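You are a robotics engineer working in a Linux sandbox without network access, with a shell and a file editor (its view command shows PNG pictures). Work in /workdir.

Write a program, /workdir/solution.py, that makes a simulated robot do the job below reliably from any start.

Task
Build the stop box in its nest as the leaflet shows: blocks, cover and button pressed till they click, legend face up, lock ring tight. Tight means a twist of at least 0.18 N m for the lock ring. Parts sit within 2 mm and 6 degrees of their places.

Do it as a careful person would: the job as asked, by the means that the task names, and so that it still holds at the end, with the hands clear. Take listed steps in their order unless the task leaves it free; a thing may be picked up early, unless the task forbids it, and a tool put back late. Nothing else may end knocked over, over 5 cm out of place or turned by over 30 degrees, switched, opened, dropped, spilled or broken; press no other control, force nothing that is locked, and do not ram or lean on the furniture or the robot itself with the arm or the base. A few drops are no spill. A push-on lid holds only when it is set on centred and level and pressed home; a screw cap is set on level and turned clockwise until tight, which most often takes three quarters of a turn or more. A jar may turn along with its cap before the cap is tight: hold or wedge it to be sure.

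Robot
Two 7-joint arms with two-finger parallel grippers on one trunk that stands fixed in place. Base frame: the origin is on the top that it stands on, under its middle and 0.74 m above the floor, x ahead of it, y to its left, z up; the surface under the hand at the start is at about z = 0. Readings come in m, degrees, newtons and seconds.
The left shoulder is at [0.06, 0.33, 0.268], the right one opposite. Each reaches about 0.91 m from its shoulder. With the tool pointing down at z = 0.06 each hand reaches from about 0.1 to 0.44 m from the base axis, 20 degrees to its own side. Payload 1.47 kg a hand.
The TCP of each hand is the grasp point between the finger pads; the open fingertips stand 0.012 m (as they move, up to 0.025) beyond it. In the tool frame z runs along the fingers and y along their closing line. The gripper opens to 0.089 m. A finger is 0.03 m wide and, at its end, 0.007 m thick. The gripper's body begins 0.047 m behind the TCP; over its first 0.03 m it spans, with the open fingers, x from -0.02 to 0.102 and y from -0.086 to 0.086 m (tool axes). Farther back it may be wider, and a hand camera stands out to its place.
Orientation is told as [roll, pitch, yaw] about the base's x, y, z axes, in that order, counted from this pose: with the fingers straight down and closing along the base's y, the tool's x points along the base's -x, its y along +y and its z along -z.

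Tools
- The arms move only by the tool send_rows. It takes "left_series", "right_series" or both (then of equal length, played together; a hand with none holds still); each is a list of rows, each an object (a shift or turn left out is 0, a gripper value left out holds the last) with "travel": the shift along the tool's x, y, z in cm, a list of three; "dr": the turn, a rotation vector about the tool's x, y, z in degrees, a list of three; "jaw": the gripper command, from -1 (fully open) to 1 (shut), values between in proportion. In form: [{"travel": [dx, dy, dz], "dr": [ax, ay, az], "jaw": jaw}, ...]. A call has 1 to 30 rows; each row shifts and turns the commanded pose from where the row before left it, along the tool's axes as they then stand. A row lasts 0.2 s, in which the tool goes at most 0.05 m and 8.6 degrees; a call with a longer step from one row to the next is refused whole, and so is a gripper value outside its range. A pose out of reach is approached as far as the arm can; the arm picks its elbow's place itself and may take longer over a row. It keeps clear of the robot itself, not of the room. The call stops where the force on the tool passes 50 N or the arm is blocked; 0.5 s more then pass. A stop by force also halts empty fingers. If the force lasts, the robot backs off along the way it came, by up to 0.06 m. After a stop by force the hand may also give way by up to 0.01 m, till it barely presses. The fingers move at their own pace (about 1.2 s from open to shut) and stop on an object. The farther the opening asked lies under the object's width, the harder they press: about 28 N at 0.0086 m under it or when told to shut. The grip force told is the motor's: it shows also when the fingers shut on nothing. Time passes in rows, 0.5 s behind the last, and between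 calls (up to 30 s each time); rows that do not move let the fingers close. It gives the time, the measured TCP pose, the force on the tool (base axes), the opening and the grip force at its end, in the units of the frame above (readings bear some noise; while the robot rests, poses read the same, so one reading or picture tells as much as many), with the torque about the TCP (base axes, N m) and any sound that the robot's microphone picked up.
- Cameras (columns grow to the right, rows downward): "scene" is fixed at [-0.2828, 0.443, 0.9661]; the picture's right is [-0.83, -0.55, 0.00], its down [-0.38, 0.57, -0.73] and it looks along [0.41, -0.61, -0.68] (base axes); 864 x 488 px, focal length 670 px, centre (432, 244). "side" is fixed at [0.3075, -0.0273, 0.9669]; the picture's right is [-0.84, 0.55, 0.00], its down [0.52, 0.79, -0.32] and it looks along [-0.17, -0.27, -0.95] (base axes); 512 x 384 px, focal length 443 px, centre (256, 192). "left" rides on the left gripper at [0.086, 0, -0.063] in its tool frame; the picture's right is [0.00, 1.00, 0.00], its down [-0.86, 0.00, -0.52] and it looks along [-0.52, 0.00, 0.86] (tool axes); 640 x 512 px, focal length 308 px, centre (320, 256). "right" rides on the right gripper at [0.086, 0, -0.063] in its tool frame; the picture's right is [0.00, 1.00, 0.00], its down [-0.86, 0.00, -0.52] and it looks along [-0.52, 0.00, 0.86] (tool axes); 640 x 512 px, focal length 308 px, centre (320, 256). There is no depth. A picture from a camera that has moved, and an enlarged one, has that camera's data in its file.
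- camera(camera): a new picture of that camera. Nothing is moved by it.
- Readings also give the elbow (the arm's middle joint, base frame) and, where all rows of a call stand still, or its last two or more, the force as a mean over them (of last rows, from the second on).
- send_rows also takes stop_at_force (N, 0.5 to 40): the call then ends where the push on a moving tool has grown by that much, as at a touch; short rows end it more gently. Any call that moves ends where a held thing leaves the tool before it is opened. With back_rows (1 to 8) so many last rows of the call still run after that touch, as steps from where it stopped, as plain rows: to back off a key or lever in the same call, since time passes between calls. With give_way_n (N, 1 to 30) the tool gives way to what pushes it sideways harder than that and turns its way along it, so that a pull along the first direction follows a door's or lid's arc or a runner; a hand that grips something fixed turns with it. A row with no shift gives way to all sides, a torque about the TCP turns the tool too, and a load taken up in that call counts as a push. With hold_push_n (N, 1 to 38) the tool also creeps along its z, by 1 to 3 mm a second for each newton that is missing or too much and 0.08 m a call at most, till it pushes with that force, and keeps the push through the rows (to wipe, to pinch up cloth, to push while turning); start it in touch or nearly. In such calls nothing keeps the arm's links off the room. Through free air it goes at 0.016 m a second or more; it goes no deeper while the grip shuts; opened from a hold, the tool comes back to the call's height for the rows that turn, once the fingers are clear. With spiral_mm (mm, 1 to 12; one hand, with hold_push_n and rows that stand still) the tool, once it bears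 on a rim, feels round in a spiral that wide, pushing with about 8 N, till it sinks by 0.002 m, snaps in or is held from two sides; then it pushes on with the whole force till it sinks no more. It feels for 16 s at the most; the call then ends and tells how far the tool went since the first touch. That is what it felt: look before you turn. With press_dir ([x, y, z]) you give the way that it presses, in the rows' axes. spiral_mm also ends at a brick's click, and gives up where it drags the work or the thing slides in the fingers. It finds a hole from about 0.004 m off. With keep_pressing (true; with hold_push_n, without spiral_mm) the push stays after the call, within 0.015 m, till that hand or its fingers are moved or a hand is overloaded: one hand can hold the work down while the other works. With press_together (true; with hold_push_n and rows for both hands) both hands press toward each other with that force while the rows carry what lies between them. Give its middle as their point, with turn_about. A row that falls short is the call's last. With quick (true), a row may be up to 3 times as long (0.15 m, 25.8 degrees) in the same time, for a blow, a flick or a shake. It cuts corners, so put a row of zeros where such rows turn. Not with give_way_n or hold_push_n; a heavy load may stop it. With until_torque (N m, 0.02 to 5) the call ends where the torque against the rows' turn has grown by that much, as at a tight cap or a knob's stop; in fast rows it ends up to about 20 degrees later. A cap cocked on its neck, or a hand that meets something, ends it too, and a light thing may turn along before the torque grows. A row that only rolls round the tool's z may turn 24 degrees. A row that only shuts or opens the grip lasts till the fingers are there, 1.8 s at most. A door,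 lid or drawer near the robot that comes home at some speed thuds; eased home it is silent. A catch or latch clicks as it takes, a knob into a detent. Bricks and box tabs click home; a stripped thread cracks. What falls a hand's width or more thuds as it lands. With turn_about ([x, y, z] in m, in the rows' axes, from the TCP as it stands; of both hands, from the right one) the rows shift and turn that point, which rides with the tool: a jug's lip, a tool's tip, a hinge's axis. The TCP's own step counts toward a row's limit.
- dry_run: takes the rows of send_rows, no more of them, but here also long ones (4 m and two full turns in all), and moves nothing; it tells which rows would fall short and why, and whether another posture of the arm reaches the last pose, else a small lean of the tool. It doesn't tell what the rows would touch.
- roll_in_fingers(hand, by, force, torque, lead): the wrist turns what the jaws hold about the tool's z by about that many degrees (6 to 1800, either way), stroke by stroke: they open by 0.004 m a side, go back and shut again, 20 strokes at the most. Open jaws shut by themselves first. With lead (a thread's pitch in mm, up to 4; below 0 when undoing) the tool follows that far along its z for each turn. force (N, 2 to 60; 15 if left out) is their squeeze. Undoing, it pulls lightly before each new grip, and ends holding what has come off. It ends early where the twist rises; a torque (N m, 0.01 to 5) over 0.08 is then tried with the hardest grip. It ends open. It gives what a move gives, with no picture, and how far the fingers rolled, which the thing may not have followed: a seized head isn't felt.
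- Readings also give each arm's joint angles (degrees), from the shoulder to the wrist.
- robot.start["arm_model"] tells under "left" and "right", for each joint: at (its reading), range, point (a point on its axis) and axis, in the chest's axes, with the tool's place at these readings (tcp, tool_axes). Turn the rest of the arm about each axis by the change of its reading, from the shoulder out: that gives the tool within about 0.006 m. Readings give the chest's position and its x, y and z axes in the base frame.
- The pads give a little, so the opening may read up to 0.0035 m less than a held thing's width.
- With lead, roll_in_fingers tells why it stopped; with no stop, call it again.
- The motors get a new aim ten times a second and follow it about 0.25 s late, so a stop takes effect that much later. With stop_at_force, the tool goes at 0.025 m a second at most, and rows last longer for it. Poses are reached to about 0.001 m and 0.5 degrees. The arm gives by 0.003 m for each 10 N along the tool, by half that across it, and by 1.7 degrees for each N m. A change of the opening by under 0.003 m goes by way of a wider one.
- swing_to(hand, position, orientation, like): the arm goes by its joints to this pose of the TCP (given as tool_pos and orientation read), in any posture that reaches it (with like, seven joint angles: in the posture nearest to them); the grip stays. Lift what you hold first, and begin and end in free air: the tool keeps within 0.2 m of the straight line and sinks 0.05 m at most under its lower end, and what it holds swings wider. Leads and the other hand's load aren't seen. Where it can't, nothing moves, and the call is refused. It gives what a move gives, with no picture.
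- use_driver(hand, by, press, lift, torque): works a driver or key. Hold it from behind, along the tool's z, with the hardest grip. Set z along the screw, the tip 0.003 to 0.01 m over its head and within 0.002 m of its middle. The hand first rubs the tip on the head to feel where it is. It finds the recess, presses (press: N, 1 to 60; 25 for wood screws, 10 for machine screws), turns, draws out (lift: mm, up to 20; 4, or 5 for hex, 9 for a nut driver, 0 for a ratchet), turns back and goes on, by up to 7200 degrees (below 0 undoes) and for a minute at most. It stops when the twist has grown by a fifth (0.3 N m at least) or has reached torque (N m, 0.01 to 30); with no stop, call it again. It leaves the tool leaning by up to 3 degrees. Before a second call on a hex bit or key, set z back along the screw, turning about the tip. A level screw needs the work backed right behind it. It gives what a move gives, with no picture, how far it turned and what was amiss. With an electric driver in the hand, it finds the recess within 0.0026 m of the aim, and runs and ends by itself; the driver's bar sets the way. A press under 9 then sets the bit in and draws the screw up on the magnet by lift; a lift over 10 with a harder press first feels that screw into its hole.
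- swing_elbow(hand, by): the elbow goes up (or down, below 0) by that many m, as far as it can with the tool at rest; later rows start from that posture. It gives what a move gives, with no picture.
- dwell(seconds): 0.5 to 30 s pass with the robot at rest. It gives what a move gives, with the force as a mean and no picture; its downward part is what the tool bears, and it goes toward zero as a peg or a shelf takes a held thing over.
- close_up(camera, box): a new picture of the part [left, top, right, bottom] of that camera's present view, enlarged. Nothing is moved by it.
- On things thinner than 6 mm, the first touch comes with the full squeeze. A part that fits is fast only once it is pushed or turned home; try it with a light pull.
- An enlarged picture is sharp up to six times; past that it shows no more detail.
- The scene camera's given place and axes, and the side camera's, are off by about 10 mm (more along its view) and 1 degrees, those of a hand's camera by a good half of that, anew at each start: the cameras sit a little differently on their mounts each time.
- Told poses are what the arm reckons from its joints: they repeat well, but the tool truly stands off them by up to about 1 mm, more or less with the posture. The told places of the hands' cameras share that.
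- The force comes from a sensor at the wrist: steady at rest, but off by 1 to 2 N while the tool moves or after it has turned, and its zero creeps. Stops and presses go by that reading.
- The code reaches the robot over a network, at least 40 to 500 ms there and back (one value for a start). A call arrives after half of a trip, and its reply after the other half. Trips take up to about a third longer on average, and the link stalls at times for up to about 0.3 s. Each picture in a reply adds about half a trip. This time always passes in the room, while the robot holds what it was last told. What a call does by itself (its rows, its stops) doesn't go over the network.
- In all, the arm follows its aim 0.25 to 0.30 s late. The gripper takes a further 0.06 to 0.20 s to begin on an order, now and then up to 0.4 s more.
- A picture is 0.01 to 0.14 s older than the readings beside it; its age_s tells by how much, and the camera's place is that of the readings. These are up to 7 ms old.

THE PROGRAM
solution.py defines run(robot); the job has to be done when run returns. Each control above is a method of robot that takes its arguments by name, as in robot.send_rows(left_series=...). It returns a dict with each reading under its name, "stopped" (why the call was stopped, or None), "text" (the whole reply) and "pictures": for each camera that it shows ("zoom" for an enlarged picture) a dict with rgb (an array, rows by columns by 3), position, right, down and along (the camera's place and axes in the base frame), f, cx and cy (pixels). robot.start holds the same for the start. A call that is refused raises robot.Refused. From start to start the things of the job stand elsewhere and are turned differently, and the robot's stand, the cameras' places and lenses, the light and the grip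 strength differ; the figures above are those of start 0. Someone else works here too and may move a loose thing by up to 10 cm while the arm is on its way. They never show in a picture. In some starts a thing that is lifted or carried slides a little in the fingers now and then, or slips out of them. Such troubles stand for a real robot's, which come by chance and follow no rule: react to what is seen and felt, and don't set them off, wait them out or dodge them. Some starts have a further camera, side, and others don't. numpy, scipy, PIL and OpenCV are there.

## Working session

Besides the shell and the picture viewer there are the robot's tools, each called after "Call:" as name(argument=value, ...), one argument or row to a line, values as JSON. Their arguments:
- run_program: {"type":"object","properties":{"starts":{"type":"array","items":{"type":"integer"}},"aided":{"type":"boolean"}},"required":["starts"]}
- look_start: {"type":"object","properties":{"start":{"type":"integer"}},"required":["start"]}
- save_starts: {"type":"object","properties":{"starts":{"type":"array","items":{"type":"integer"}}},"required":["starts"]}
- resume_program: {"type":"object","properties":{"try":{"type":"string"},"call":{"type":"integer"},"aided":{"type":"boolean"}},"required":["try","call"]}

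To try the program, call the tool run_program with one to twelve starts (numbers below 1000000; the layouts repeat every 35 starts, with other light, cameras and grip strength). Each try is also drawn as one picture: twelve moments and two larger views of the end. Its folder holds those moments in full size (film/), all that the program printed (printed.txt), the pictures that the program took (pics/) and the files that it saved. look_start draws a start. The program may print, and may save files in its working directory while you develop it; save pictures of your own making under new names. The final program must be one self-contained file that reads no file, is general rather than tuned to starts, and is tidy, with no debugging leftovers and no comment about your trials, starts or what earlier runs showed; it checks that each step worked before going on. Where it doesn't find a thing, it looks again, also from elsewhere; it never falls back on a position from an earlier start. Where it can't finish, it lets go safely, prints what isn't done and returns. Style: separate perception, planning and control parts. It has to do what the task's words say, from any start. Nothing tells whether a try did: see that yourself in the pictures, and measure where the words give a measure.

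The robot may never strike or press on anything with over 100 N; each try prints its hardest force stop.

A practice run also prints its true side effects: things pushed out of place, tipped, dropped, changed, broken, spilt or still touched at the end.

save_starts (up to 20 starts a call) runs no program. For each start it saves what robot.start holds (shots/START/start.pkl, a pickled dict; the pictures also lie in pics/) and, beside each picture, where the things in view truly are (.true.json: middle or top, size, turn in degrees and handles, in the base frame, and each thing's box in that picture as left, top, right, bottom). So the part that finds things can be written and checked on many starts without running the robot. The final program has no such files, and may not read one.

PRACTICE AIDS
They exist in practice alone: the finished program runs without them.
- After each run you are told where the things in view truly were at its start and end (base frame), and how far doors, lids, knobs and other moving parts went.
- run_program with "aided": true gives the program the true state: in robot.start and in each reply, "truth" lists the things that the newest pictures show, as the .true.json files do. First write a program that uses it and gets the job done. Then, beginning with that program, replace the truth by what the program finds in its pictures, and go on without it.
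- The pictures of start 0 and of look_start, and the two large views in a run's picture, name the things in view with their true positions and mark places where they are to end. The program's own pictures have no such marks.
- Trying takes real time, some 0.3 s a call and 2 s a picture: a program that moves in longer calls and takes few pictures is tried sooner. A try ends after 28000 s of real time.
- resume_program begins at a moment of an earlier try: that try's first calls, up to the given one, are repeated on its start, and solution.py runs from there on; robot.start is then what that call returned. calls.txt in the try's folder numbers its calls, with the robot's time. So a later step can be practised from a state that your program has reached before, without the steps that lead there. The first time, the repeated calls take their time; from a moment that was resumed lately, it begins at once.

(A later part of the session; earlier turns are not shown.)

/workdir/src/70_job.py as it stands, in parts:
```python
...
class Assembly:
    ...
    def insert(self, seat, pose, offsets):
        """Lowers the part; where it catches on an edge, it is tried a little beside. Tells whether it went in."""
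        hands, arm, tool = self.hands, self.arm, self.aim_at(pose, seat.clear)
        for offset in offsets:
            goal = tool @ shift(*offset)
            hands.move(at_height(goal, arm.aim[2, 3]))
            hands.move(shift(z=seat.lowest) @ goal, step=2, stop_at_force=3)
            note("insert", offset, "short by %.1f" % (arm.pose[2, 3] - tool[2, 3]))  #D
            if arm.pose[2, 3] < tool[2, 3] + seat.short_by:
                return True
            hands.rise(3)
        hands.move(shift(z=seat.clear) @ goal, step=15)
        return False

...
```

View /workdir/runs/030_start3/film.png

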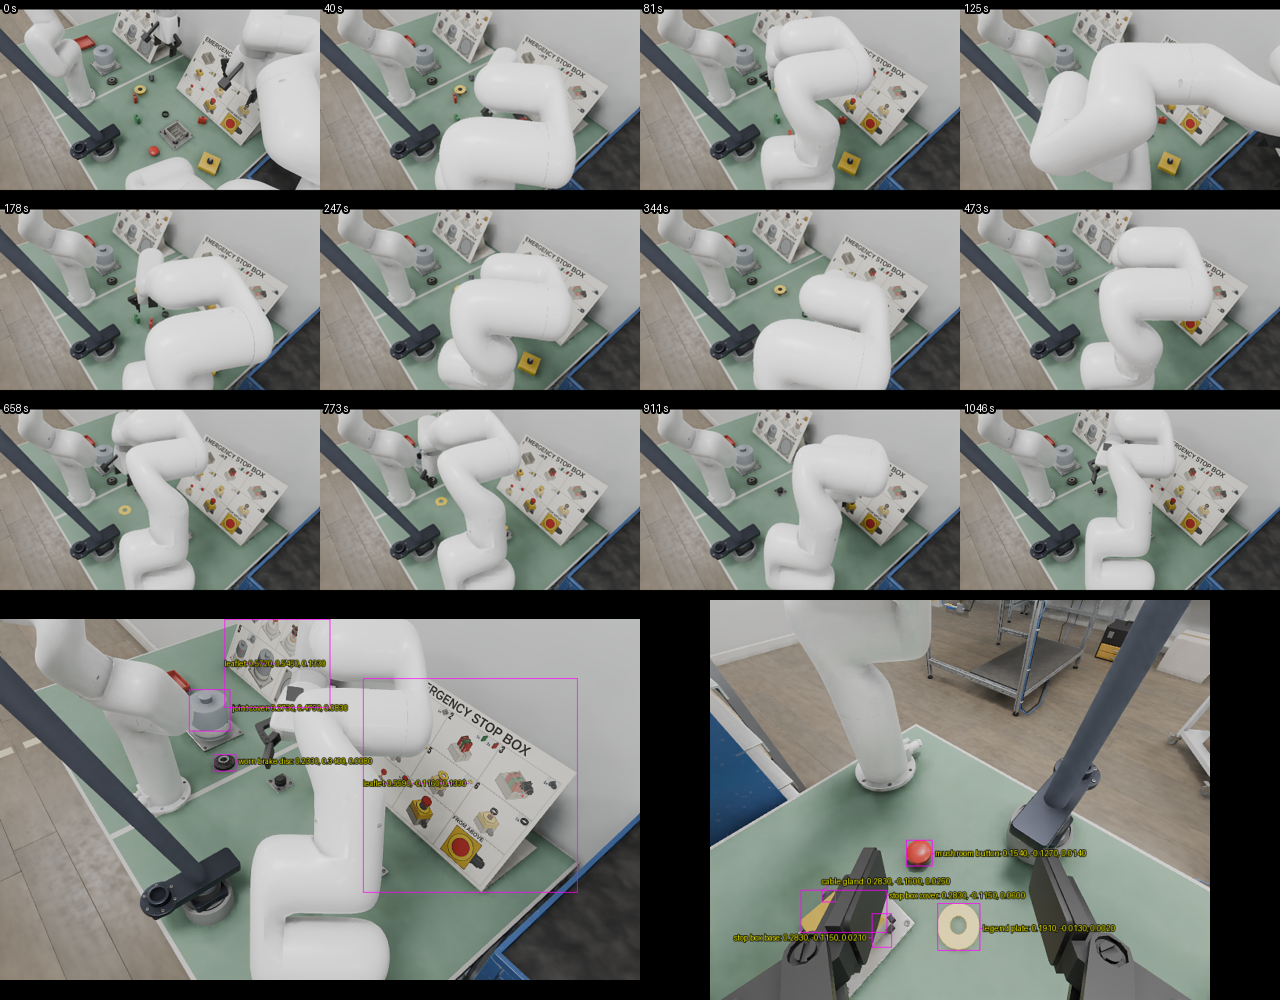

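```bash
cd /workdir && sed -n '358,376p;396,409p;436,454p;480,491p;519,537p' runs/030_start3/log.txt | grep -v "option\|marks\|^thing" | cut -c1-200; grep -n "force on the tool\|passed\|50 N" runs/030_start3/log.txt | cut -c1-260; tail -32 runs/030_start3/log.txt | cut -c1-200
```

```text
GRASP legend right [308.89 189.07  16.   -90.05] lean 0 tool [308.89 189.07  34.65  44.95] tilt 0 58 73 True cost -3
    391.6 r send_ 2 [ 282.7 -115.8  150.9   -0.7] F [0.1 0.2 0. ] tz 0.01 gap 84.2 0.1 J [-26   2 155  43]
    392.9 r send_ 1 [ 282.7 -115.8  150.6   -0.7] F [-0.1 -0.1  0.1] tz 0.0 gap 73.3 0.1 J [-26   2 155  43]
    394.9 r swing 0 [308.2 189.4 149.7  44.9] F [-0.2 -0.5  0.1] tz 0.0 gap 73.3 0.0 J [24  2 98 20]
    396.4 r send_ 3 [309.3 188.7  90.2  44.9] F [-0.5 -0.4  0.2] tz 0.01 gap 73.3 0.1 J [ 29   2 101  20]
view 39
settle legend 0.9 [0. 0.]
fit legend [-0.42 -0.23  0.   -0.    0.   -0.  ] 1.0
truth legend err [ 0.47 -1.16 -0.55] yaw -0.1 tilt 0 lean 0.0 [0.016, 0.019]
    397.9 r send_ 1 [309.  188.6  89.8  45. ] F [-0.3 -0.6  0.1] tz 0.01 gap 73.3 0.0 J [ 29   2 101  20]
    400.8 r send_ 11 [308.4 188.9  34.9  45. ] F [0.1 0.1 0. ] tz 0.01 gap 73.3 0.0 J [ 34   2 103  21]
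    402.9 r send_ 1 [308.4 188.9  34.8  45. ] F [0.  0.1 0.3] tz 0.0 gap 57.7 22.4 J [ 34   2 103  21]
    404.4 r send_ 4 [308.3 189.   89.4  44.9] F [-0.2 -0.1 -0.1] tz -0.01 gap 57.7 22.2 J [ 29   2 101  21]
    405.7 r send_ 3 [308.1 188.3 150.4  45. ] F [ 0.  -0.1 -0.1] tz -0.01 gap 57.7 22.8 J [24  3 98 20]
    407.7 r swing 0 [298.2 -76.8 162.4  44.7] F [ 0.1 -0.5 -2.2] tz -0.01 gap 24.2 1.6 J [-19  -1 148   2] heard: thud stopped (right hand): the held thing left the tool; the commanded pose is now the
    408.6 r send_ 1 [299.  -73.8 163.1  44.8] F [0.1 0.  0. ] tz 0.0 gap 0.0 14.0 J [-19  -1 147   2]
    410.3 r send_ 1 [298.9 -73.6 164.   44.9] F [0.  0.  0.1] tz 0.0 gap 62.4 0.0 J [-19  -1 147   2]
SLIPPED legend
MISHAP the legend slipped out of the fingers
truth legend err [-0.43 -0.24 -0.55] yaw -13.8 tilt 180 lean 179.0 [0.0, 0.003]
GRASP legend right [265.55 -19.23   2.9  150.24] lean 179 tool [265.28 -19.08  21.29  60.24] tilt 1 58 74 False cost 90
    429.9 r send_ 1 [ 299.2  -73.6  164.8 -179.8] F [-2.8 -5.5 -0.8] tz 0.01 gap 74.1 0.2 J [ -18   -1  147 -133]
    433.4 r swing 0 [264.6 -18.4 149.5  60.3] F [-0.4 -0.4 -0.2] tz 0.01 gap 74.1 0.0 J [-12   2 144  -3]
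    434.9 r send_ 3 [264.2 -19.1  76.2  60.5] F [-0.2  0.  -0.3] tz 0.0 gap 74.1 0.1 J [ -2   3 148  -2]
    436.9 r send_ 1 [264.6 -19.4  76.5  60.4] F [-0.3 -0.4 -0.3] tz 0.0 gap 74.1 0.0 J [ -2   3 148  -2]
    440.1 r send_ 12 [265.9 -19.7  20.9  60.4] F [-0.1  0.   0.1] tz 0.0 gap 74.1 0.0 J [  8   3 149  -1]
    443.0 r send_ 1 [265.5 -16.2  27.6  60.2] F [-0.5 -0.1  0.5] tz 0.0 gap 3.5 0.1 J [  7   3 149   0] stopped in row 1 (right hand): the force on the tool passed its limit at 50 N (the readings are 
    444.9 r send_ 1 [266.3 -15.7  27.6  60.2] F [0.  0.1 0. ] tz -0.01 gap 74.1 0.1 J [  6   3 149   1]
    446.4 r send_ 4 [265.2 -15.5  82.8  60.2] F [ 0.1  0.  -0.2] tz -0.01 gap 74.1 0.0 J [ -3   4 148  -1]
MISHAP the fingers did not get hold of the legend
GRASP legend right [278.05 -25.59   3.13  72.46] lean 179 tool [281.97 -19.8   21.05  57.46] tilt 1 58 74 False cost 92
    471.7 r send_ 2 [277.6 -20.  149.8 179.9] F [-2.4 -6.3 -0.2] tz -0.12 gap 88.9 0.0 J [  -8   -2  138 -133]
    473.0 r send_ 1 [278.  -19.6 150.1 179.9] F [-1.9 -5.8 -0.4] tz -0.1 gap 74.1 0.1 J [  -8   -2  138 -133]
    476.5 r swing 0 [282.8 -20.2 149.9  57.3] F [ 0.5 -0.3  0. ] tz 0.01 gap 74.1 0.1 J [-11   5 142  -5]
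    478.0 r send_ 3 [282.1 -20.2  76.   57.4] F [ 0.3 -0.6  0.1] tz 0.0 gap 74.1 0.1 J [ -1   6 146  -4]
    480.5 r send_ 1 [281.9 -20.2  76.1  57.4] F [ 0.3 -0.3  0. ] tz 0.0 gap 74.1 0.0 J [ -1   6 146  -4]
    483.6 r send_ 12 [282.1 -20.5  20.6  57.3] F [0.2 0.1 0.2] tz 0.01 gap 74.1 0.0 J [  9   6 147  -3]
    485.7 r send_ 1 [282.  -19.6  21.8  57.2] F [-0.1 -0.3  3.1] tz 0.0 gap 58.1 23.1 J [  9   6 147  -3]
    487.2 r send_ 4 [282.7 -20.1  76.2  57.2] F [-0.1  0.  -0.2] tz 0.0 gap 58.1 22.3 J [ -1   7 146  -4]
    488.8 r send_ 3 [282.2 -20.8 149.9  57.2] F [ 0.  -0.1 -0.1] tz 0.0 gap 58.1 22.8 J [-11   2 142  -4]
    493.4 r swing 0 [ 271.4   85.8  150.2 -160.6] F [ 0.  -9.2  0.1] tz -1.13 gap 58.1 22.8 J [  58    2   58 -148]
    494.9 r send_ 3 [ 272.    85.8   87.2 -160.6] F [ 0.1 -8.6  0.3] tz -1.04 gap 58.1 22.8 J [  64    3   58 -151]
    497.4 r send_ 8 [ 271.4   85.7   49.6 -160.8] F [0. 0. 0.] tz 0.01 gap 58.1 22.4 J [  69    3   56 -152]
    499.5 r send_ 9 [ 271.6   85.7   41.7 -160.7] F [0.1 0.1 0.8] tz 0.0 gap 58.1 22.8 J [  70    4   55 -152] stopped in row 7 (right hand): the force on the tool changed by as much as was asked; the
    500.8 r send_ 1 [ 271.6   85.7   41.6 -160.7] F [ 0.2  0.  -0.1] tz -0.02 gap 74.5 0.0 J [  70    4   55 -152]
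PUT ASIDE [ 257.45   80.47   28.57 -122.56] lean 110 False
    502.3 r send_ 4 [ 271.6   84.9   96.8 -160.7] F [ 0.1 -0.2 -0.5] tz -0.03 gap 74.5 0.2 J [  63    5   58 -150]
LEAD legend [256.17  80.    15.  ]
GRASP legend right [235.78  69.9    3.65 -62.04] lean 179 tool [235.78  69.94  20.71  42.96] tilt 0 58 74 False cost 73
    528.9 r send_ 2 [268.9  79.6 149.9 179.9] F [-2.2  3.  -1.2] tz -0.01 gap 88.5 0.1 J [   6    0  122 -125]
    530.2 r send_ 1 [268.8  79.6 150.3 179.9] F [-2.3  3.1 -1. ] tz -0.02 gap 74.5 0.1 J [   6    0  122 -125]
    534.0 r swing 0 [235.6  70.1 149.5  43.1] F [-0.2  9.1 -0.8] tz -0.1 gap 74.5 0.1 J [  0   2 131  23]
    535.7 r send_ 3 [235.3  69.7  76.1  43.2] F [-0.4  9.1 -0.4] tz -0.1 gap 74.5 0.1 J [  8   3 135  24]
    537.0 r send_ 1 [235.8  69.4  76.   43.2] F [-0.2  9.1 -0.5] tz -0.11 gap 74.5 0.1 J [  8   3 135  24]
    539.9 r send_ 11 [236.2  70.3  20.3  43.2] F [ 0.   0.1 -0.3] tz 0.0 gap 74.5 0.0 J [ 16   3 136  24]
    542.4 r send_ 1 [236.4  70.9  24.1  42.9] F [ 0.1 -0.9  8.9] tz 0.01 gap 0.0 17.7 J [ 16   3 136  25]
    545.1 r send_ 1 [236.2  71.   23.7  42.9] F [0.1 0.  0. ] tz 0.0 gap 74.5 0.1 J [ 16   3 136  25]
    546.6 r send_ 4 [235.7  69.6  75.8  42.8] F [ 0.2  0.4 -0.2] tz 0.0 gap 74.5 0.1 J [  8   4 135  24]
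MISHAP the fingers did not get hold of the legend
GRASP legend right [289.07  80.31   3.25  90.28] lean 179 tool [289.06  80.36  20.74 165.28] tilt 0 58 74 False cost 74
    569.7 r send_ 2 [248.   69.6 150.3 179.9] F [-2.3 -6.  -0.3] tz -0.11 gap 88.9 0.0 J [   3    4  126 -123]
    571.0 r send_ 1 [248.2  69.7 150.1 179.9] F [-2.  -6.  -0.7] tz -0.1 gap 74.1 0.1 J [   3    4  126 -123]
    572.2 r swing 0 [288.9  80.5 150.1 165.1] F [-2.2 -5.1 -0.6] tz 0.02 gap 74.1 0.1 J [   6    3  124 -104]
    573.9 r send_ 3 [288.9  80.   75.2 165.2] F [-2.  -4.7 -0.7] tz 0.01 gap 74.1 0.1 J [  14   -1  128 -104]
    575.1 r send_ 1 [289.4  80.5  75.8 165.2] F [-2.1 -4.9 -0.6] tz 0.02 gap 74.1 0.0 J [  14   -1  128 -104]
    578.1 r send_ 11 [289.3  79.9  20.3 165.2] F [ 0.2 -0.1 -0.1] tz 0.0 gap 74.1 0.0 J [  21    0  128 -104]
    580.1 r send_ 1 [289.4  80.3  21.5 165.2] F [-0.5 -0.7  2.7] tz -0.01 gap 58.1 22.4 J [  21    0  128 -104]
    581.7 r send_ 4 [288.9  80.1  75.5 165.3] F [-0.4  0.1 -0.6] tz -0.02 gap 58.1 22.5 J [  13    1  128 -104]
    583.3 r send_ 3 [289.1  79.7 149.4 165.2] F [-0.1  0.  -0.2] tz 0.0 gap 58.1 22.3 J [   6    2  124 -104]
refused it found no way there; nothing moved
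    585.7 r send_ 5 [288.9  79.8 259.9 165.3] F [-0.1  0.  -0.2] tz 0.0 gap 58.1 23.5 J [  -1    3  113 -104]
    587.9 r swing 0 [206.4 100.1 259.2 140.1] F [ 2.4 -0.5  1.2] tz 0.18 gap 58.1 22.2 J [   2   -6  129 -132]
    590.5 r send_ 8 [207.   99.8  79.5 139.7] F [ 2.5 -0.7  1.7] tz 0.16 gap 58.1 22.4 J [  27   -3  128 -154]
    592.9 r send_ 8 [206.7 100.2  42.3 139.8] F [ 0.2  0.  -0.1] tz 0.01 gap 58.1 22.7 J [  33   -4  126 -159]
    595.1 r send_ 9 [206.2  99.8  33.8 139.7] F [-0.1  0.1  0.5] tz 0.0 gap 58.1 22.6 J [  34   -4  126 -160] stopped in row 7 (right hand): the force on the tool changed by as much as was asked; the 
    596.4 r send_ 1 [206.2  99.8  33.8 139.7] F [-0.1  0.2 -0.2] tz 0.01 gap 74.1 0.1 J [  34   -4  126 -160]
PUT ASIDE [193.   110.91  27.83  54.93] lean 109 False
    597.9 r send_ 4 [206.   99.5  88.7 139.6] F [-0.4  0.2 -0.2] tz 0.0 gap 74.1 0.0 J [  25   -4  129 -153]
131:    155.2 l send_ 9 [ 241.3   -1.5   29.6 -140.3] F [-0.1  0.   0.7] tz -0.01 gap 12.1 22.7 J [  32    1  131 -164] stopped in row 7 (left hand): the force on the tool changed by as much as was asked; the commanded pose now li
190:    216.1 r send_ 26 [ 282.7 -106.9   64.6  -89.9] F [ 0.2 -0.2 -0.5] tz 0.0 gap 33.9 22.6 J [-11   5 160 134] heard: snap stopped in row 26 (right hand): the force on the tool changed by as much as was asked; the commanded pose now 
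220:    245.6 r send_ 26 [ 282.6 -122.    64.4  -90.1] F [ 1.   0.  -0.8] tz -0.02 gap 33.9 23.0 J [-13   6 162 132] heard: snap stopped in row 26 (right hand): the force on the tool changed by as much as was asked; the commanded pose now 
245:    276.1 r send_ 8 [233.6  64.9  42.8  60.1] F [ 0.  -0.3  0.6] tz 0.0 gap 12.1 23.4 J [ 30   2 108   4] stopped in row 6 (right hand): the force on the tool changed by as much as was asked; the commanded pose now l
271:    309.0 r send_ 25 [ 282.5 -138.7   67.3  -90.1] F [-0.3  0.3 -1. ] tz 0.0 gap 33.9 23.1 J [-16   4 164 129] heard: snap stopped in row 25 (right hand): the force on the tool changed by as much as was asked; the commanded pose now 
312:    351.7 r send_ 24 [ 282.3 -168.8   43.6   89.8] F [ 0.1  0.2 -0.1] tz 0.0 gap 22.6 23.0 J [-14   0 168 -54] stopped in row 24 (right hand): the force on the tool changed by as much as was asked; the commanded pose now 
342:    380.4 r send_ 16 [ 282.8 -114.8   64.7   -0.2] F [-0.5 -0.3 -0.7] tz 0.01 gap 67.9 22.8 J [-12   1 160  44] stopped in row 15 (right hand): the force on the tool changed by as much as was asked; the commanded pose now 
346:    383.4 r send_ 5 [ 283.8 -115.6   67.3   -0.2] F [ 0.1  0.  -0.5] tz 0.0 gap 67.9 22.5 J [-12   1 160  43] stopped in row 3 (right hand): the force on the tool changed by as much as was asked; the commanded pose now l
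350:    387.4 r send_ 6 [ 282.7 -115.5   61.1   -0.7] F [-0.3 -0.1 -0.8] tz -0.01 gap 67.9 23.1 J [-11   1 161  43] heard: snap stopped in row 6 (right hand): the force on the tool changed by as much as was asked; the commanded pose now l
406:    443.0 r send_ 1 [265.5 -16.2  27.6  60.2] F [-0.5 -0.1  0.5] tz 0.0 gap 3.5 0.1 J [  7   3 149   0] stopped in row 1 (right hand): the force on the tool passed its limit at 50 N (the readings are from after the
450:    499.5 r send_ 9 [ 271.6   85.7   41.7 -160.7] F [0.1 0.1 0.8] tz 0.0 gap 58.1 22.8 J [  70    4   55 -152] stopped in row 7 (right hand): the force on the tool changed by as much as was asked; the commanded pose now l
534:    595.1 r send_ 9 [206.2  99.8  33.8 139.7] F [-0.1  0.1  0.5] tz 0.0 gap 58.1 22.6 J [  34   -4  126 -160] stopped in row 7 (right hand): the force on the tool changed by as much as was asked; the commanded pose now l
845:    943.1 r send_ 8 [380.4  39.   23.  -80.1] F [-0.3  0.   0.2] tz 0.02 gap 58.1 22.0 J [ 72  -1  53 150] stopped in row 6 (right hand): the force on the tool changed by as much as was asked; the commanded pose now l
941:    1041.1 r send_ 9 [ 222.7   12.3   34.9 -139.7] F [0.  0.1 0.9] tz 0.0 gap 58.1 22.3 J [  58    2   78 -168] stopped in row 7 (right hand): the force on the tool changed by as much as was asked; the commanded pose now l
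    1008.9 r swing 0 [395.    6.7 149.9 170. ] F [-0.1 -0.9  0.2] tz 0.0 gap 74.5 0.0 J [   6    3  123 -125]
    1010.4 r send_ 3 [395.4   6.9  76.2 169.8] F [-0.1 -0.9 -0.3] tz 0.01 gap 74.5 0.0 J [  14    4  127 -124]
    1011.7 r send_ 1 [395.4   6.6  76.1 169.8] F [-0.3 -1.2 -0.1] tz 0.0 gap 74.5 0.1 J [  14    4  127 -124]
    1014.8 r send_ 12 [395.2   7.2  21.1 169.8] F [0.  0.2 0.1] tz 0.0 gap 74.5 0.0 J [  22    2  128 -124]
    1016.9 r send_ 1 [395.3   7.   21.5 169.8] F [0.1 0.1 0.1] tz 0.0 gap 58.1 22.8 J [  21    2  128 -124]
    1018.5 r send_ 4 [395.    6.3  76.3 169.8] F [ 0.   0.1 -0.2] tz 0.01 gap 58.1 22.8 J [  14    2  127 -124]
    1020.5 r send_ 3 [394.9   6.6 150.  169.9] F [-0.2 -0.7 -0.4] tz 0.01 gap 58.1 22.8 J [   6    3  123 -125]
refused it found no way there; nothing moved
refused it found no way there; nothing moved
refused it found no way there; nothing moved
    1023.2 r swing 0 [305.   14.1 150.1 169.9] F [ 0.3 -0.1 -0.1] tz 0.0 gap 58.1 22.7 J [  -3    8  134 -116]
refused it found no way there; nothing moved
refused it found no way there; nothing moved
refused it found no way there; nothing moved
    1027.0 r send_ 5 [305.5  14.3 260.9 169.8] F [-0.2  0.1 -0.4] tz 0.0 gap 58.1 22.8 J [ -10    8  122 -117]
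refused it found no way there; nothing moved
refused it found no way there; nothing moved
refused it found no way there; nothing moved
refused it found no way there; nothing moved
refused it found no way there; nothing moved
refused it found no way there; nothing moved
refused it found no way there; nothing moved
refused it found no way there; nothing moved
    1035.1 r swing 0 [ 222.7   12.9  150.4 -139.5] F [ 2.1 -4.8  0.5] tz -0.61 gap 58.1 22.2 J [  45    1   80 -166]
    1036.6 r send_ 3 [ 223.1   13.    80.2 -139.6] F [ 2.1 -4.9  0.8] tz -0.61 gap 58.1 22.8 J [  52    1   80 -168]
    1039.1 r send_ 8 [ 222.8   12.8   43.1 -139.7] F [0.3 0.  0. ] tz -0.02 gap 58.1 22.9 J [  57    2   79 -168]
    1041.1 r send_ 9 [ 222.7   12.3   34.9 -139.7] F [0.  0.1 0.9] tz 0.0 gap 58.1 22.3 J [  58    2   78 -168] stopped in row 7 (right hand): the force on the tool changed by as much as was asked; th
    1042.4 r send_ 1 [ 222.7   12.3   34.9 -139.7] F [0.  0.  0.2] tz 0.0 gap 74.1 0.0 J [  58    2   78 -168]
PUT ASIDE [209.05   0.81  28.3  130.11] lean 110 False
    1043.9 r send_ 4 [ 222.4   12.2   90.  -139.6] F [-0.1 -0.1  0. ] tz -0.02 gap 74.1 0.0 J [  51    3   80 -167]
    1046.0 r send_ 7 [ 221.9   12.1  259.9 -139.7] F [ 0.1  0.1 -0.3] tz 0.01 gap 74.1 0.2 J [  38    5   74 -160]
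real time 1183
```

```bash
cd /workdir && for s in 0 11 14 23 30; do echo "== $s"; grep -E "STEP|MISHAP|SLIPPED|LEAD|^locate|PUT ASIDE|NO ROUTE|refused|insert|tighten|real time" runs/030_start$s/log.txt | cut -c1-100 | tr '\n' ';' | sed 's/STEP/\nSTEP/g; s/insert //g; s/short by//g' | cut -c1-420; echo; done
```

```text
== 0

STEP red block;PUT ASIDE [ 416.07 -479.9     0.   -110.2 ] lean 0 True;(0, 0)  6.0;(np.float64(0.75), np.float64(0.0))  6.6;(np.float64(-0.75), np.float64(9.184850993605148e-17))  6.1;(np.float64(0.3750000000000001), np.float64(0.649519052838329))  5.9;(np.float64(-0.37500000000000033), np.float64(-0.6495190528383288))  5.9;(np.float64(-0.37499999999999983), np.float64(0.649519052838329))  0.6;
STEP green block;(0, 0)  0.8;
STEP red block;(0, 0)  1.1;
STEP gland;(0, 0)  0.7;
STEP cover;(0, 0)  0.6;
STEP legend;(0, 0)  12.7;(np.float64(0.75), np.float64(0.0))  13.0;(np.float64(-0.75), np.float64(9.184850993605148e-17))  12.3;(np.float64(0.3750000000000001), np.float64(0.649519052838329))  12.8;(np.float64(-0.37500000000000033), np.float64(-0.6495190528383288))  3.8;
STEP ring;(0, 0)  0.2;tighten 0.0 0.27 0.01;
STEP button;PUT ASIDE [ 272.25 -191.92    0.3    -5.  ] lean 0 True;(0, 0)  9.7;(np.float64(0.75), np.float64(0.0))  9.7;(np.float64(-0.75), np.float64(9.184850993605148e-17))  9.5;(np.float64(0.3750000000000001), np.float64(0.649519052838329))  10.1;(np.float64(-0.37500000000000033), np.float64(-0.6495190528383288))  8.8;(np.float64(-0.37499999999999983), np.float64(0.649519052838329))  3.3;real time 668;

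== 11

STEP red block;refused it found no way there; nothing moved;refused it found no way there; nothing moved;refused it found no way there; nothing moved;refused it found no way there; nothing moved;refused it found no way there; nothing moved;refused it found no way there; nothing moved;refused it found no way there; nothing moved;PUT ASIDE [224.02   0.3    4.    -9.87] lean 0 True;LEAD red block [223.98   0.23  15.  ];
STEP green block;(0, 0)  1.4;
STEP red block;PUT ASIDE [191.9  -80.06  -0.27 149.9 ] lean 0 True;(0, 0)  2.3;
STEP gland;(0, 0)  19.2;(np.float64(0.75), np.float64(0.0))  21.5;(np.float64(-0.75), np.float64(9.184850993605148e-17))  19.4;(np.float64(0.3750000000000001), np.float64(0.649519052838329))  21.9;(np.float64(-0.37500000000000033), np.float64(-0.6495190528383288))  19.6;(np.float64(-0.37499999999999983), np.float64(0.649519052838329))  19.8;(np.float64(0.3750000000000001), np.float64(-0.649519052838329))  19.2;(0, 0)
STEP cover;(0, 0)  7.7;(np.float64(0.75), np.float64(0.0))  7.8;(np.float64(-0.75), np.float64(9.184850993605148e-17))  4.0;(np.float64(0.3750000000000001), np.float64(0.649519052838329))  6.3;(np.float64(-0.37500000000000033), np.float64(-0.6495190528383288))  7.3;(np.float64(-0.37499999999999983), np.float64(0.649519052838329))  5.9;(np.float64(0.3750000000000001), np.float64(-0.649519052838329))  7.6;(0, 0)  3.4;
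STEP legend;(0, 0)  2.9;
STEP ring;(0, 0)  0.7;tighten 0.0 0.26 -0.01;
STEP button;MISHAP the button is no longer where it was;LEAD button [ 443.74 -309.88   15.  ];locate button 1.78 1.78 [ 452.85 -360.2    13.9 ] lean 0.5;(0, 0)  9.2;(np.float64(0.75), np.float64(0.0))  10.4;(np.float64(-0.75), np.float64(9.184850993605148e-17))  3.0;real time 884;

== 14

STEP red block;(0, 0)  0.9;
STEP green block;SLIPPED green block;MISHAP the green block slipped out of the fingers;LEAD green block [304.08  16.43  15.  ];locate green block 1.94 1.91 [292.36 -13.68   5.24] lean 89.6;PUT ASIDE [319.99 -45.99   1.92 -80.1 ] lean 5 False;LEAD green block [320.29 -47.69  15.  ];locate green block 1.90 1.83 [320.85 -50.03  21.19] lean 0.2;(0, 0)  0.7;
STEP red block;(0, 0)  7.5;(np.float64(0.75), np.float64(0.0))  0.8;
STEP gland;(0, 0)  0.9;
STEP cover;PUT ASIDE [224.42 -15.4   -0.02 149.93] lean 0 True;(0, 0)  3.9;(np.float64(0.75), np.float64(0.0))  6.4;(np.float64(-0.75), np.float64(9.184850993605148e-17))  0.7;
STEP legend;(0, 0)  3.1;
STEP ring;(0, 0)  0.3;tighten 0.0 0.26 0.01;
STEP button;(0, 0)  9.9;(np.float64(0.75), np.float64(0.0))  10.4;(np.float64(-0.75), np.float64(9.184850993605148e-17))  3.0;real time 826;

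== 23

STEP red block;(0, 0)  0.7;
STEP green block;(0, 0)  0.5;
STEP red block;PUT ASIDE [ 320.2  -528.15   -0.13   29.95] lean 0 True;(0, 0)  5.9;(np.float64(0.75), np.float64(0.0))  8.1;(np.float64(-0.75), np.float64(9.184850993605148e-17))  0.3;
STEP gland;(0, 0)  0.5;
STEP cover;(0, 0)  4.0;(np.float64(0.75), np.float64(0.0))  6.9;(np.float64(-0.75), np.float64(9.184850993605148e-17))  0.2;
STEP legend;(0, 0)  12.4;(np.float64(0.75), np.float64(0.0))  12.1;(np.float64(-0.75), np.float64(9.184850993605148e-17))  3.1;
STEP ring;(0, 0)  0.3;tighten 0.0 0.26 0.0;
STEP button;(0, 0)  9.9;(np.float64(0.75), np.float64(0.0))  10.8;(np.float64(-0.75), np.float64(9.184850993605148e-17))  3.5;real time 687;

== 30

STEP red block;PUT ASIDE [320.08  47.89  -1.1   70.05] lean 0 True;(0, 0)  1.1;
STEP green block;(0, 0)  4.2;(np.float64(0.75), np.float64(0.0))  5.3;(np.float64(-0.75), np.float64(9.184850993605148e-17))  6.0;(np.float64(0.3750000000000001), np.float64(0.649519052838329))  5.7;(np.float64(-0.37500000000000033), np.float64(-0.6495190528383288))  2.2;
STEP red block;(0, 0)  0.7;
STEP gland;(0, 0)  21.1;(np.float64(0.75), np.float64(0.0))  21.9;(np.float64(-0.75), np.float64(9.184850993605148e-17))  3.0;
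STEP cover;(0, 0)  4.8;(np.float64(0.75), np.float64(0.0))  7.7;(np.float64(-0.75), np.float64(9.184850993605148e-17))  4.8;(np.float64(0.3750000000000001), np.float64(0.649519052838329))  5.1;(np.float64(-0.37500000000000033), np.float64(-0.6495190528383288))  6.0;(np.float64(-0.37499999999999983), np.float64(0.649519052838329))  1.7;
STEP legend;(0, 0)  13.2;(np.float64(0.75), np.float64(0.0))  13.2;(np.float64(-0.75), np.float64(9.184850993605148e-17))  13.3;(np.float64(0.3750000000000001), np.float64(0.649519052838329))  3.3;
STEP ring;(0, 0)  0.9;tighten 0.0 0.26 0.0;
STEP button;MISHAP the button is no longer where it was;LEAD button [ 162.39 -246.77   15.  ];locate button 0.94 0.94 [ 130.07 -158.51   20.87] lean 104.9;LEAD button [ 124.58 -157.49   15.  ];locate button 1.63 1.34 [ 124.8  -158.62   16.15] lean 12.4;PUT ASIDE [ 271.64 -176.01    3.27   70.  ] lean 0 False;LEAD button [ 271.66 -175.99   15.  ];locate button 1.66 1.66 [ 273.3  -171.8    15.88] lean 5.6;PUT ASIDE [ 2
```

```bash
cd /workdir && cat dev/ins.py; for s in 0 1 2 3 4 5 6 7 8 10; do echo "== $s: $(grep -E '^insert' runs/028_start$s/log.txt | sed 's/np.float64//g; s/insert//; s/short by//' | awk '{printf "%s ", $NF}' | cut -c1-200)"; done; grep -n "def aim_at" -A32 tmp/src_028/70_job.py; grep -n "def measure_in_hand" -A14 tmp/src_028/36_measure.py; grep -n -B3 -A3 "refused" runs/030_start11/log.txt | cut -c1-170 | head -40
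```

```text
import sys,re,glob,numpy as np
np.set_printoptions(precision=2,suppress=True)
out={}
for d in sorted(sum((glob.glob(f'/workdir/runs/{r}_start*') for r in sys.argv[1:]),[])):
    L=open(d+'/log.txt').read().split('\n'); box=-90; fit=None; cur=None
    for i,l in enumerate(L):
        if l.startswith('STEP'): name=l[5:]
        m=re.match(r'\s+[\d.]+ r \w+ \d+ \[\s*(\S+)\s+(\S+)\s+(\S+)\s+(\S+?)\s*\]',l)
        if m: hd=float(m[4])
        if l.startswith('fit '+name if 'name' in dir() else 'zz') and L[i+1].startswith(('fit rim','fit cover')):
            fit=[float(x) for x in re.search(r'\[(.*)\]',l)[1].split()]; cur=[d.split('/')[-1],fit,[]]; out.setdefault(name.split()[-1],[]).append(cur)
        if l.startswith('insert'):
            o=[float(x) for x in re.findall(r'-?\d+\.?\d*(?:e-?\d+)?',l.replace('float64',''))]
            a=np.radians(box-hd); cur[2].append((np.cos(a)*o[0]-np.sin(a)*o[1],np.sin(a)*o[0]+np.cos(a)*o[1],o[2])); cur.append(hd)
for n,cs in out.items():
    print(n)
    for c in cs:
        if not c[2]: continue
        lim={'block':3,'gland':4,'cover':3.5,'legend':5,'ring':1.5,'button':3}[n]
        w=next((k for k,t in enumerate(c[2]) if t[2]<lim),None)
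        print('  ',c[0].replace('start','s'),'fit x %.1f y %.1f z %.1f p %.1f'%(c[1][0],c[1][1],c[1][2],c[1][4]),'hd %d'%c[3],'win',w,None if w is None else np.array(c[2][w]))
== 0: 0.4 0.9 1.5 1.2 6.0 5.8 7.8 6.7 7.2 7.7 2.2 13.2 14.2 13.6 13.6 4.2 0.5 7.4 8.1 6.9 8.3 0.0 
== 1: 1.2 1.4 1.4 22.4 18.3 22.4 23.9 22.9 22.4 21.9 2.9 3.1 2.9 3.6 3.2 2.8 2.8 2.7 3.1 5.2 7.6 2.7 21.0 22.2 22.5 22.5 21.5 22.2 23.4 24.1 23.6 23.6 23.5 24.0 18.6 2.7 2.9 2.5 3.3 2.3 4.5 0.8 7.8 8.0 0.5 
== 2: 0.6 0.8 1.1 20.9 20.6 22.6 20.6 20.7 20.3 20.6 20.2 19.8 18.3 14.8 15.9 14.4 14.6 14.9 17.3 14.8 15.8 14.3 2.4 1.8 3.1 -0.0 7.4 7.6 7.5 7.3 0.1 
== 3: 
== 4: 0.6 1.1 0.9 2.1 1.6 3.4 -0.1 7.5 7.5 6.8 7.7 7.2 7.5 -0.1 
== 5: 0.7 0.6 0.7 1.5 1.4 3.6 -0.1 6.8 7.1 -0.4 
== 6: 
== 7: 1.0 6.9 7.2 1.0 1.5 20.9 2.6 2.8 2.6 5.0 4.2 6.7 5.4 8.5 6.6 8.6 9.1 9.3 9.3 11.8 14.5 13.6 14.3 14.1 2.3 3.1 2.1 13.0 13.5 3.3 -0.0 7.3 -0.2 
== 8: 1.2 1.2 1.2 21.5 2.1 2.1 3.8 0.4 -0.4 
== 10: 1.0 
35:    def aim_at(self, seat, clear):
36-        """Holds the part a clear height over its seat, and finds from a picture where the tool has to go."""
37-        hands, arm, load = self.hands, self.arm, self.hands.load
38-        if not hands.travel(shift(z=clear + 15) @ load.tool_for(self.box @ seat)):
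39-            raise Mishap("the hand did not get over the box")
40-        arm.follow(shift(z=clear) @ load.tool_for(self.box @ seat), step=5, stop_at_force=4)
41-        hands.check_load()
42-        view = arm.look(moved(self.box @ seat, (0, 0, 0.5 * clear + load.kind.solid.middle[2])), 58)
43-        held = measure_in_hand(view, load.kind, load.held)
44-        if held is None:
45-            raise Mishap(f"the {load.kind.name} does not sit in the fingers as it should")
46-        load.held = held
47-        screens = [(thing.kind.solid, thing.pose) for thing in hands.planner.fixed if thing.kind.grips]
48-        screens = [screen for screen in screens if screen[0] is not self.landmark.kind.solid]
49-        landmark = Thing(self.landmark.kind, self.box @ self.landmark.pose)
50-        self.box = measure_box(view, landmark, screens + [(load.kind.solid, view.tool @ held)]) @ inverse(self.landmark.pose)
51-        log_truth(hands, load.kind, view.tool @ held)  #D
52-        return load.tool_for(self.box @ seat)
53-
54-    def insert(self, seat, clear, offsets, short_by, beyond=2.0):
55-        """Lowers the part onto its seat. Where it catches on an edge, it is tried a little beside."""
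56-        arm, tool = self.arm, self.aim_at(seat, clear)
57-        for offset in offsets:
58-            goal = self.box @ shift(*offset) @ inverse(self.box) @ tool
59-            arm.follow(at_height(goal, arm.aim[2, 3]))
60-            arm.follow(shift(z=-beyond) @ goal, step=2, stop_at_force=3)
61-            self.hands.check_load()
62-            note("insert", offset, "short by %.1f" % (arm.pose[2, 3] - tool[2, 3]))  #D
63-            if arm.pose[2, 3] < tool[2, 3] + short_by:
64-                return
65-            self.hands.rise(3)
66-        raise Mishap(f"the {self.hands.load.kind.name} did not go in")
67-
84:def measure_in_hand(view, kind, held):
85-    """The pose of a held part in the tool's frame; it may have slid and swung between the pads."""
86-    pads = view.tool @ shift(z=fingertip(view.gap) - 6)
87-    share, pose = fit_pose(view, kind, view.tool @ held, (2, 0.4, 2, 0.4, 1, 0.4), (2, 1.2, 0.7, 0.4), pads)
88-    if share < 0.7:
89-        wider = fit_pose(view, kind, view.tool @ held, (6, 0.4, 6, 0.4, 10, 0.4), (8, 6, 4, 3, 2, 1.2, 0.7, 0.4), pads)
90-        share, pose = wider if wider[0] > share + 0.1 else (share, pose)
91-    return inverse(view.tool) @ pose if share > 0.35 else None
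92-
93-
94-def measure_box(view, landmark, screens):
95-    """The pose of the box, which has a little play in its nest, from the edges of its rim or its cover."""
96-    spread = (0.8, 0.8, FIXED, FIXED, FIXED, 0.6)
97-    share, pose = fit_pose(view, landmark.kind, landmark.pose, spread, (1.2, 0.7, 0.4), screens=screens)
98-    return pose if share > 0.35 else landmark.pose
46-    60.2 r swing 0 [ 166.7 -358.2  150.1   96. ] F [0.2 0.4 0.4] tz 0.04 gap 28.1 0.1 J [ -37   -5  166 -158]
47-right hand would fall short: row 1 (row 1: the arm would meet the robot's body; short by 0.013 m and 0.0 degrees; no clear posture reaches the last pose from here)
48-GRASP red block right [ 164.52 -339.29    0.      6.  ] lean 0 tool [ 164.88 -342.72   50.32   96.  ] tilt 45 12 28 False cost 21
49:refused it found no way there; nothing moved
50-GRASP red block right [ 164.52 -339.29    0.      6.  ] lean 0 tool [ 164.95 -343.43   34.06   96.  ] tilt 45 12 28 False cost 21
51:refused it found no way there; nothing moved
52-GRASP red block right [ 164.52 -339.29    0.      6.  ] lean 0 tool [ 168.32 -375.45   29.5    96.  ] tilt 45 12 28 False cost 25
53-    66.6 r swing 0 [ 168.4 -375.3  150.3   95.9] F [-0.2  0.6  0.6] tz 0.0 gap 28.1 0.1 J [ -32   -4  164 -161]
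54-    68.0 r send_ 3 [ 169.  -375.    84.8   95.9] F [0.4 0.5 0.6] tz 0.07 gap 28.1 0.0 J [ -19   -5  168 -165]
--
62-    77.2 r send_ 4 [ 167.7 -370.9   86.6   94.9] F [ 0.   0.1 -0.5] tz 0.0 gap 12.1 27.7 J [ -46  -70  169 -131]
63-    79.6 r send_ 5 [ 168.  -370.3  199.7   94.9] F [ 0.   0.2 -0.1] tz -0.01 gap 12.1 27.7 J [ -61  -50  160 -121]
64-    81.5 r swing 0 [ 243.7 -419.7  200.1   94.7] F [-0.4  0.3 -0.1] tz -0.03 gap 12.1 28.3 J [ -20   -3  146 -154]
65:refused it found no way there; nothing moved
66:refused it found no way there; nothing moved
67:refused it found no way there; nothing moved
68:refused it found no way there; nothing moved
69:refused it found no way there; nothing moved
70-    86.4 r swing 0 [219.  -28.9 150.1  80.2] F [-0.1 -0.1 -0.1] tz -0.01 gap 12.1 27.8 J [ -34   -2  171 -111]
71-    88.6 r send_ 3 [218.7 -29.2  75.9  80.2] F [0.  0.1 0. ] tz -0.01 gap 12.1 28.1 J [ -14    9  167 -151]
72-    91.0 r send_ 8 [219.2 -29.4  39.5  80.1] F [ 0.  -0.1  0.1] tz 0.01 gap 12.1 28.1 J [  -4    9  165 -164]
```

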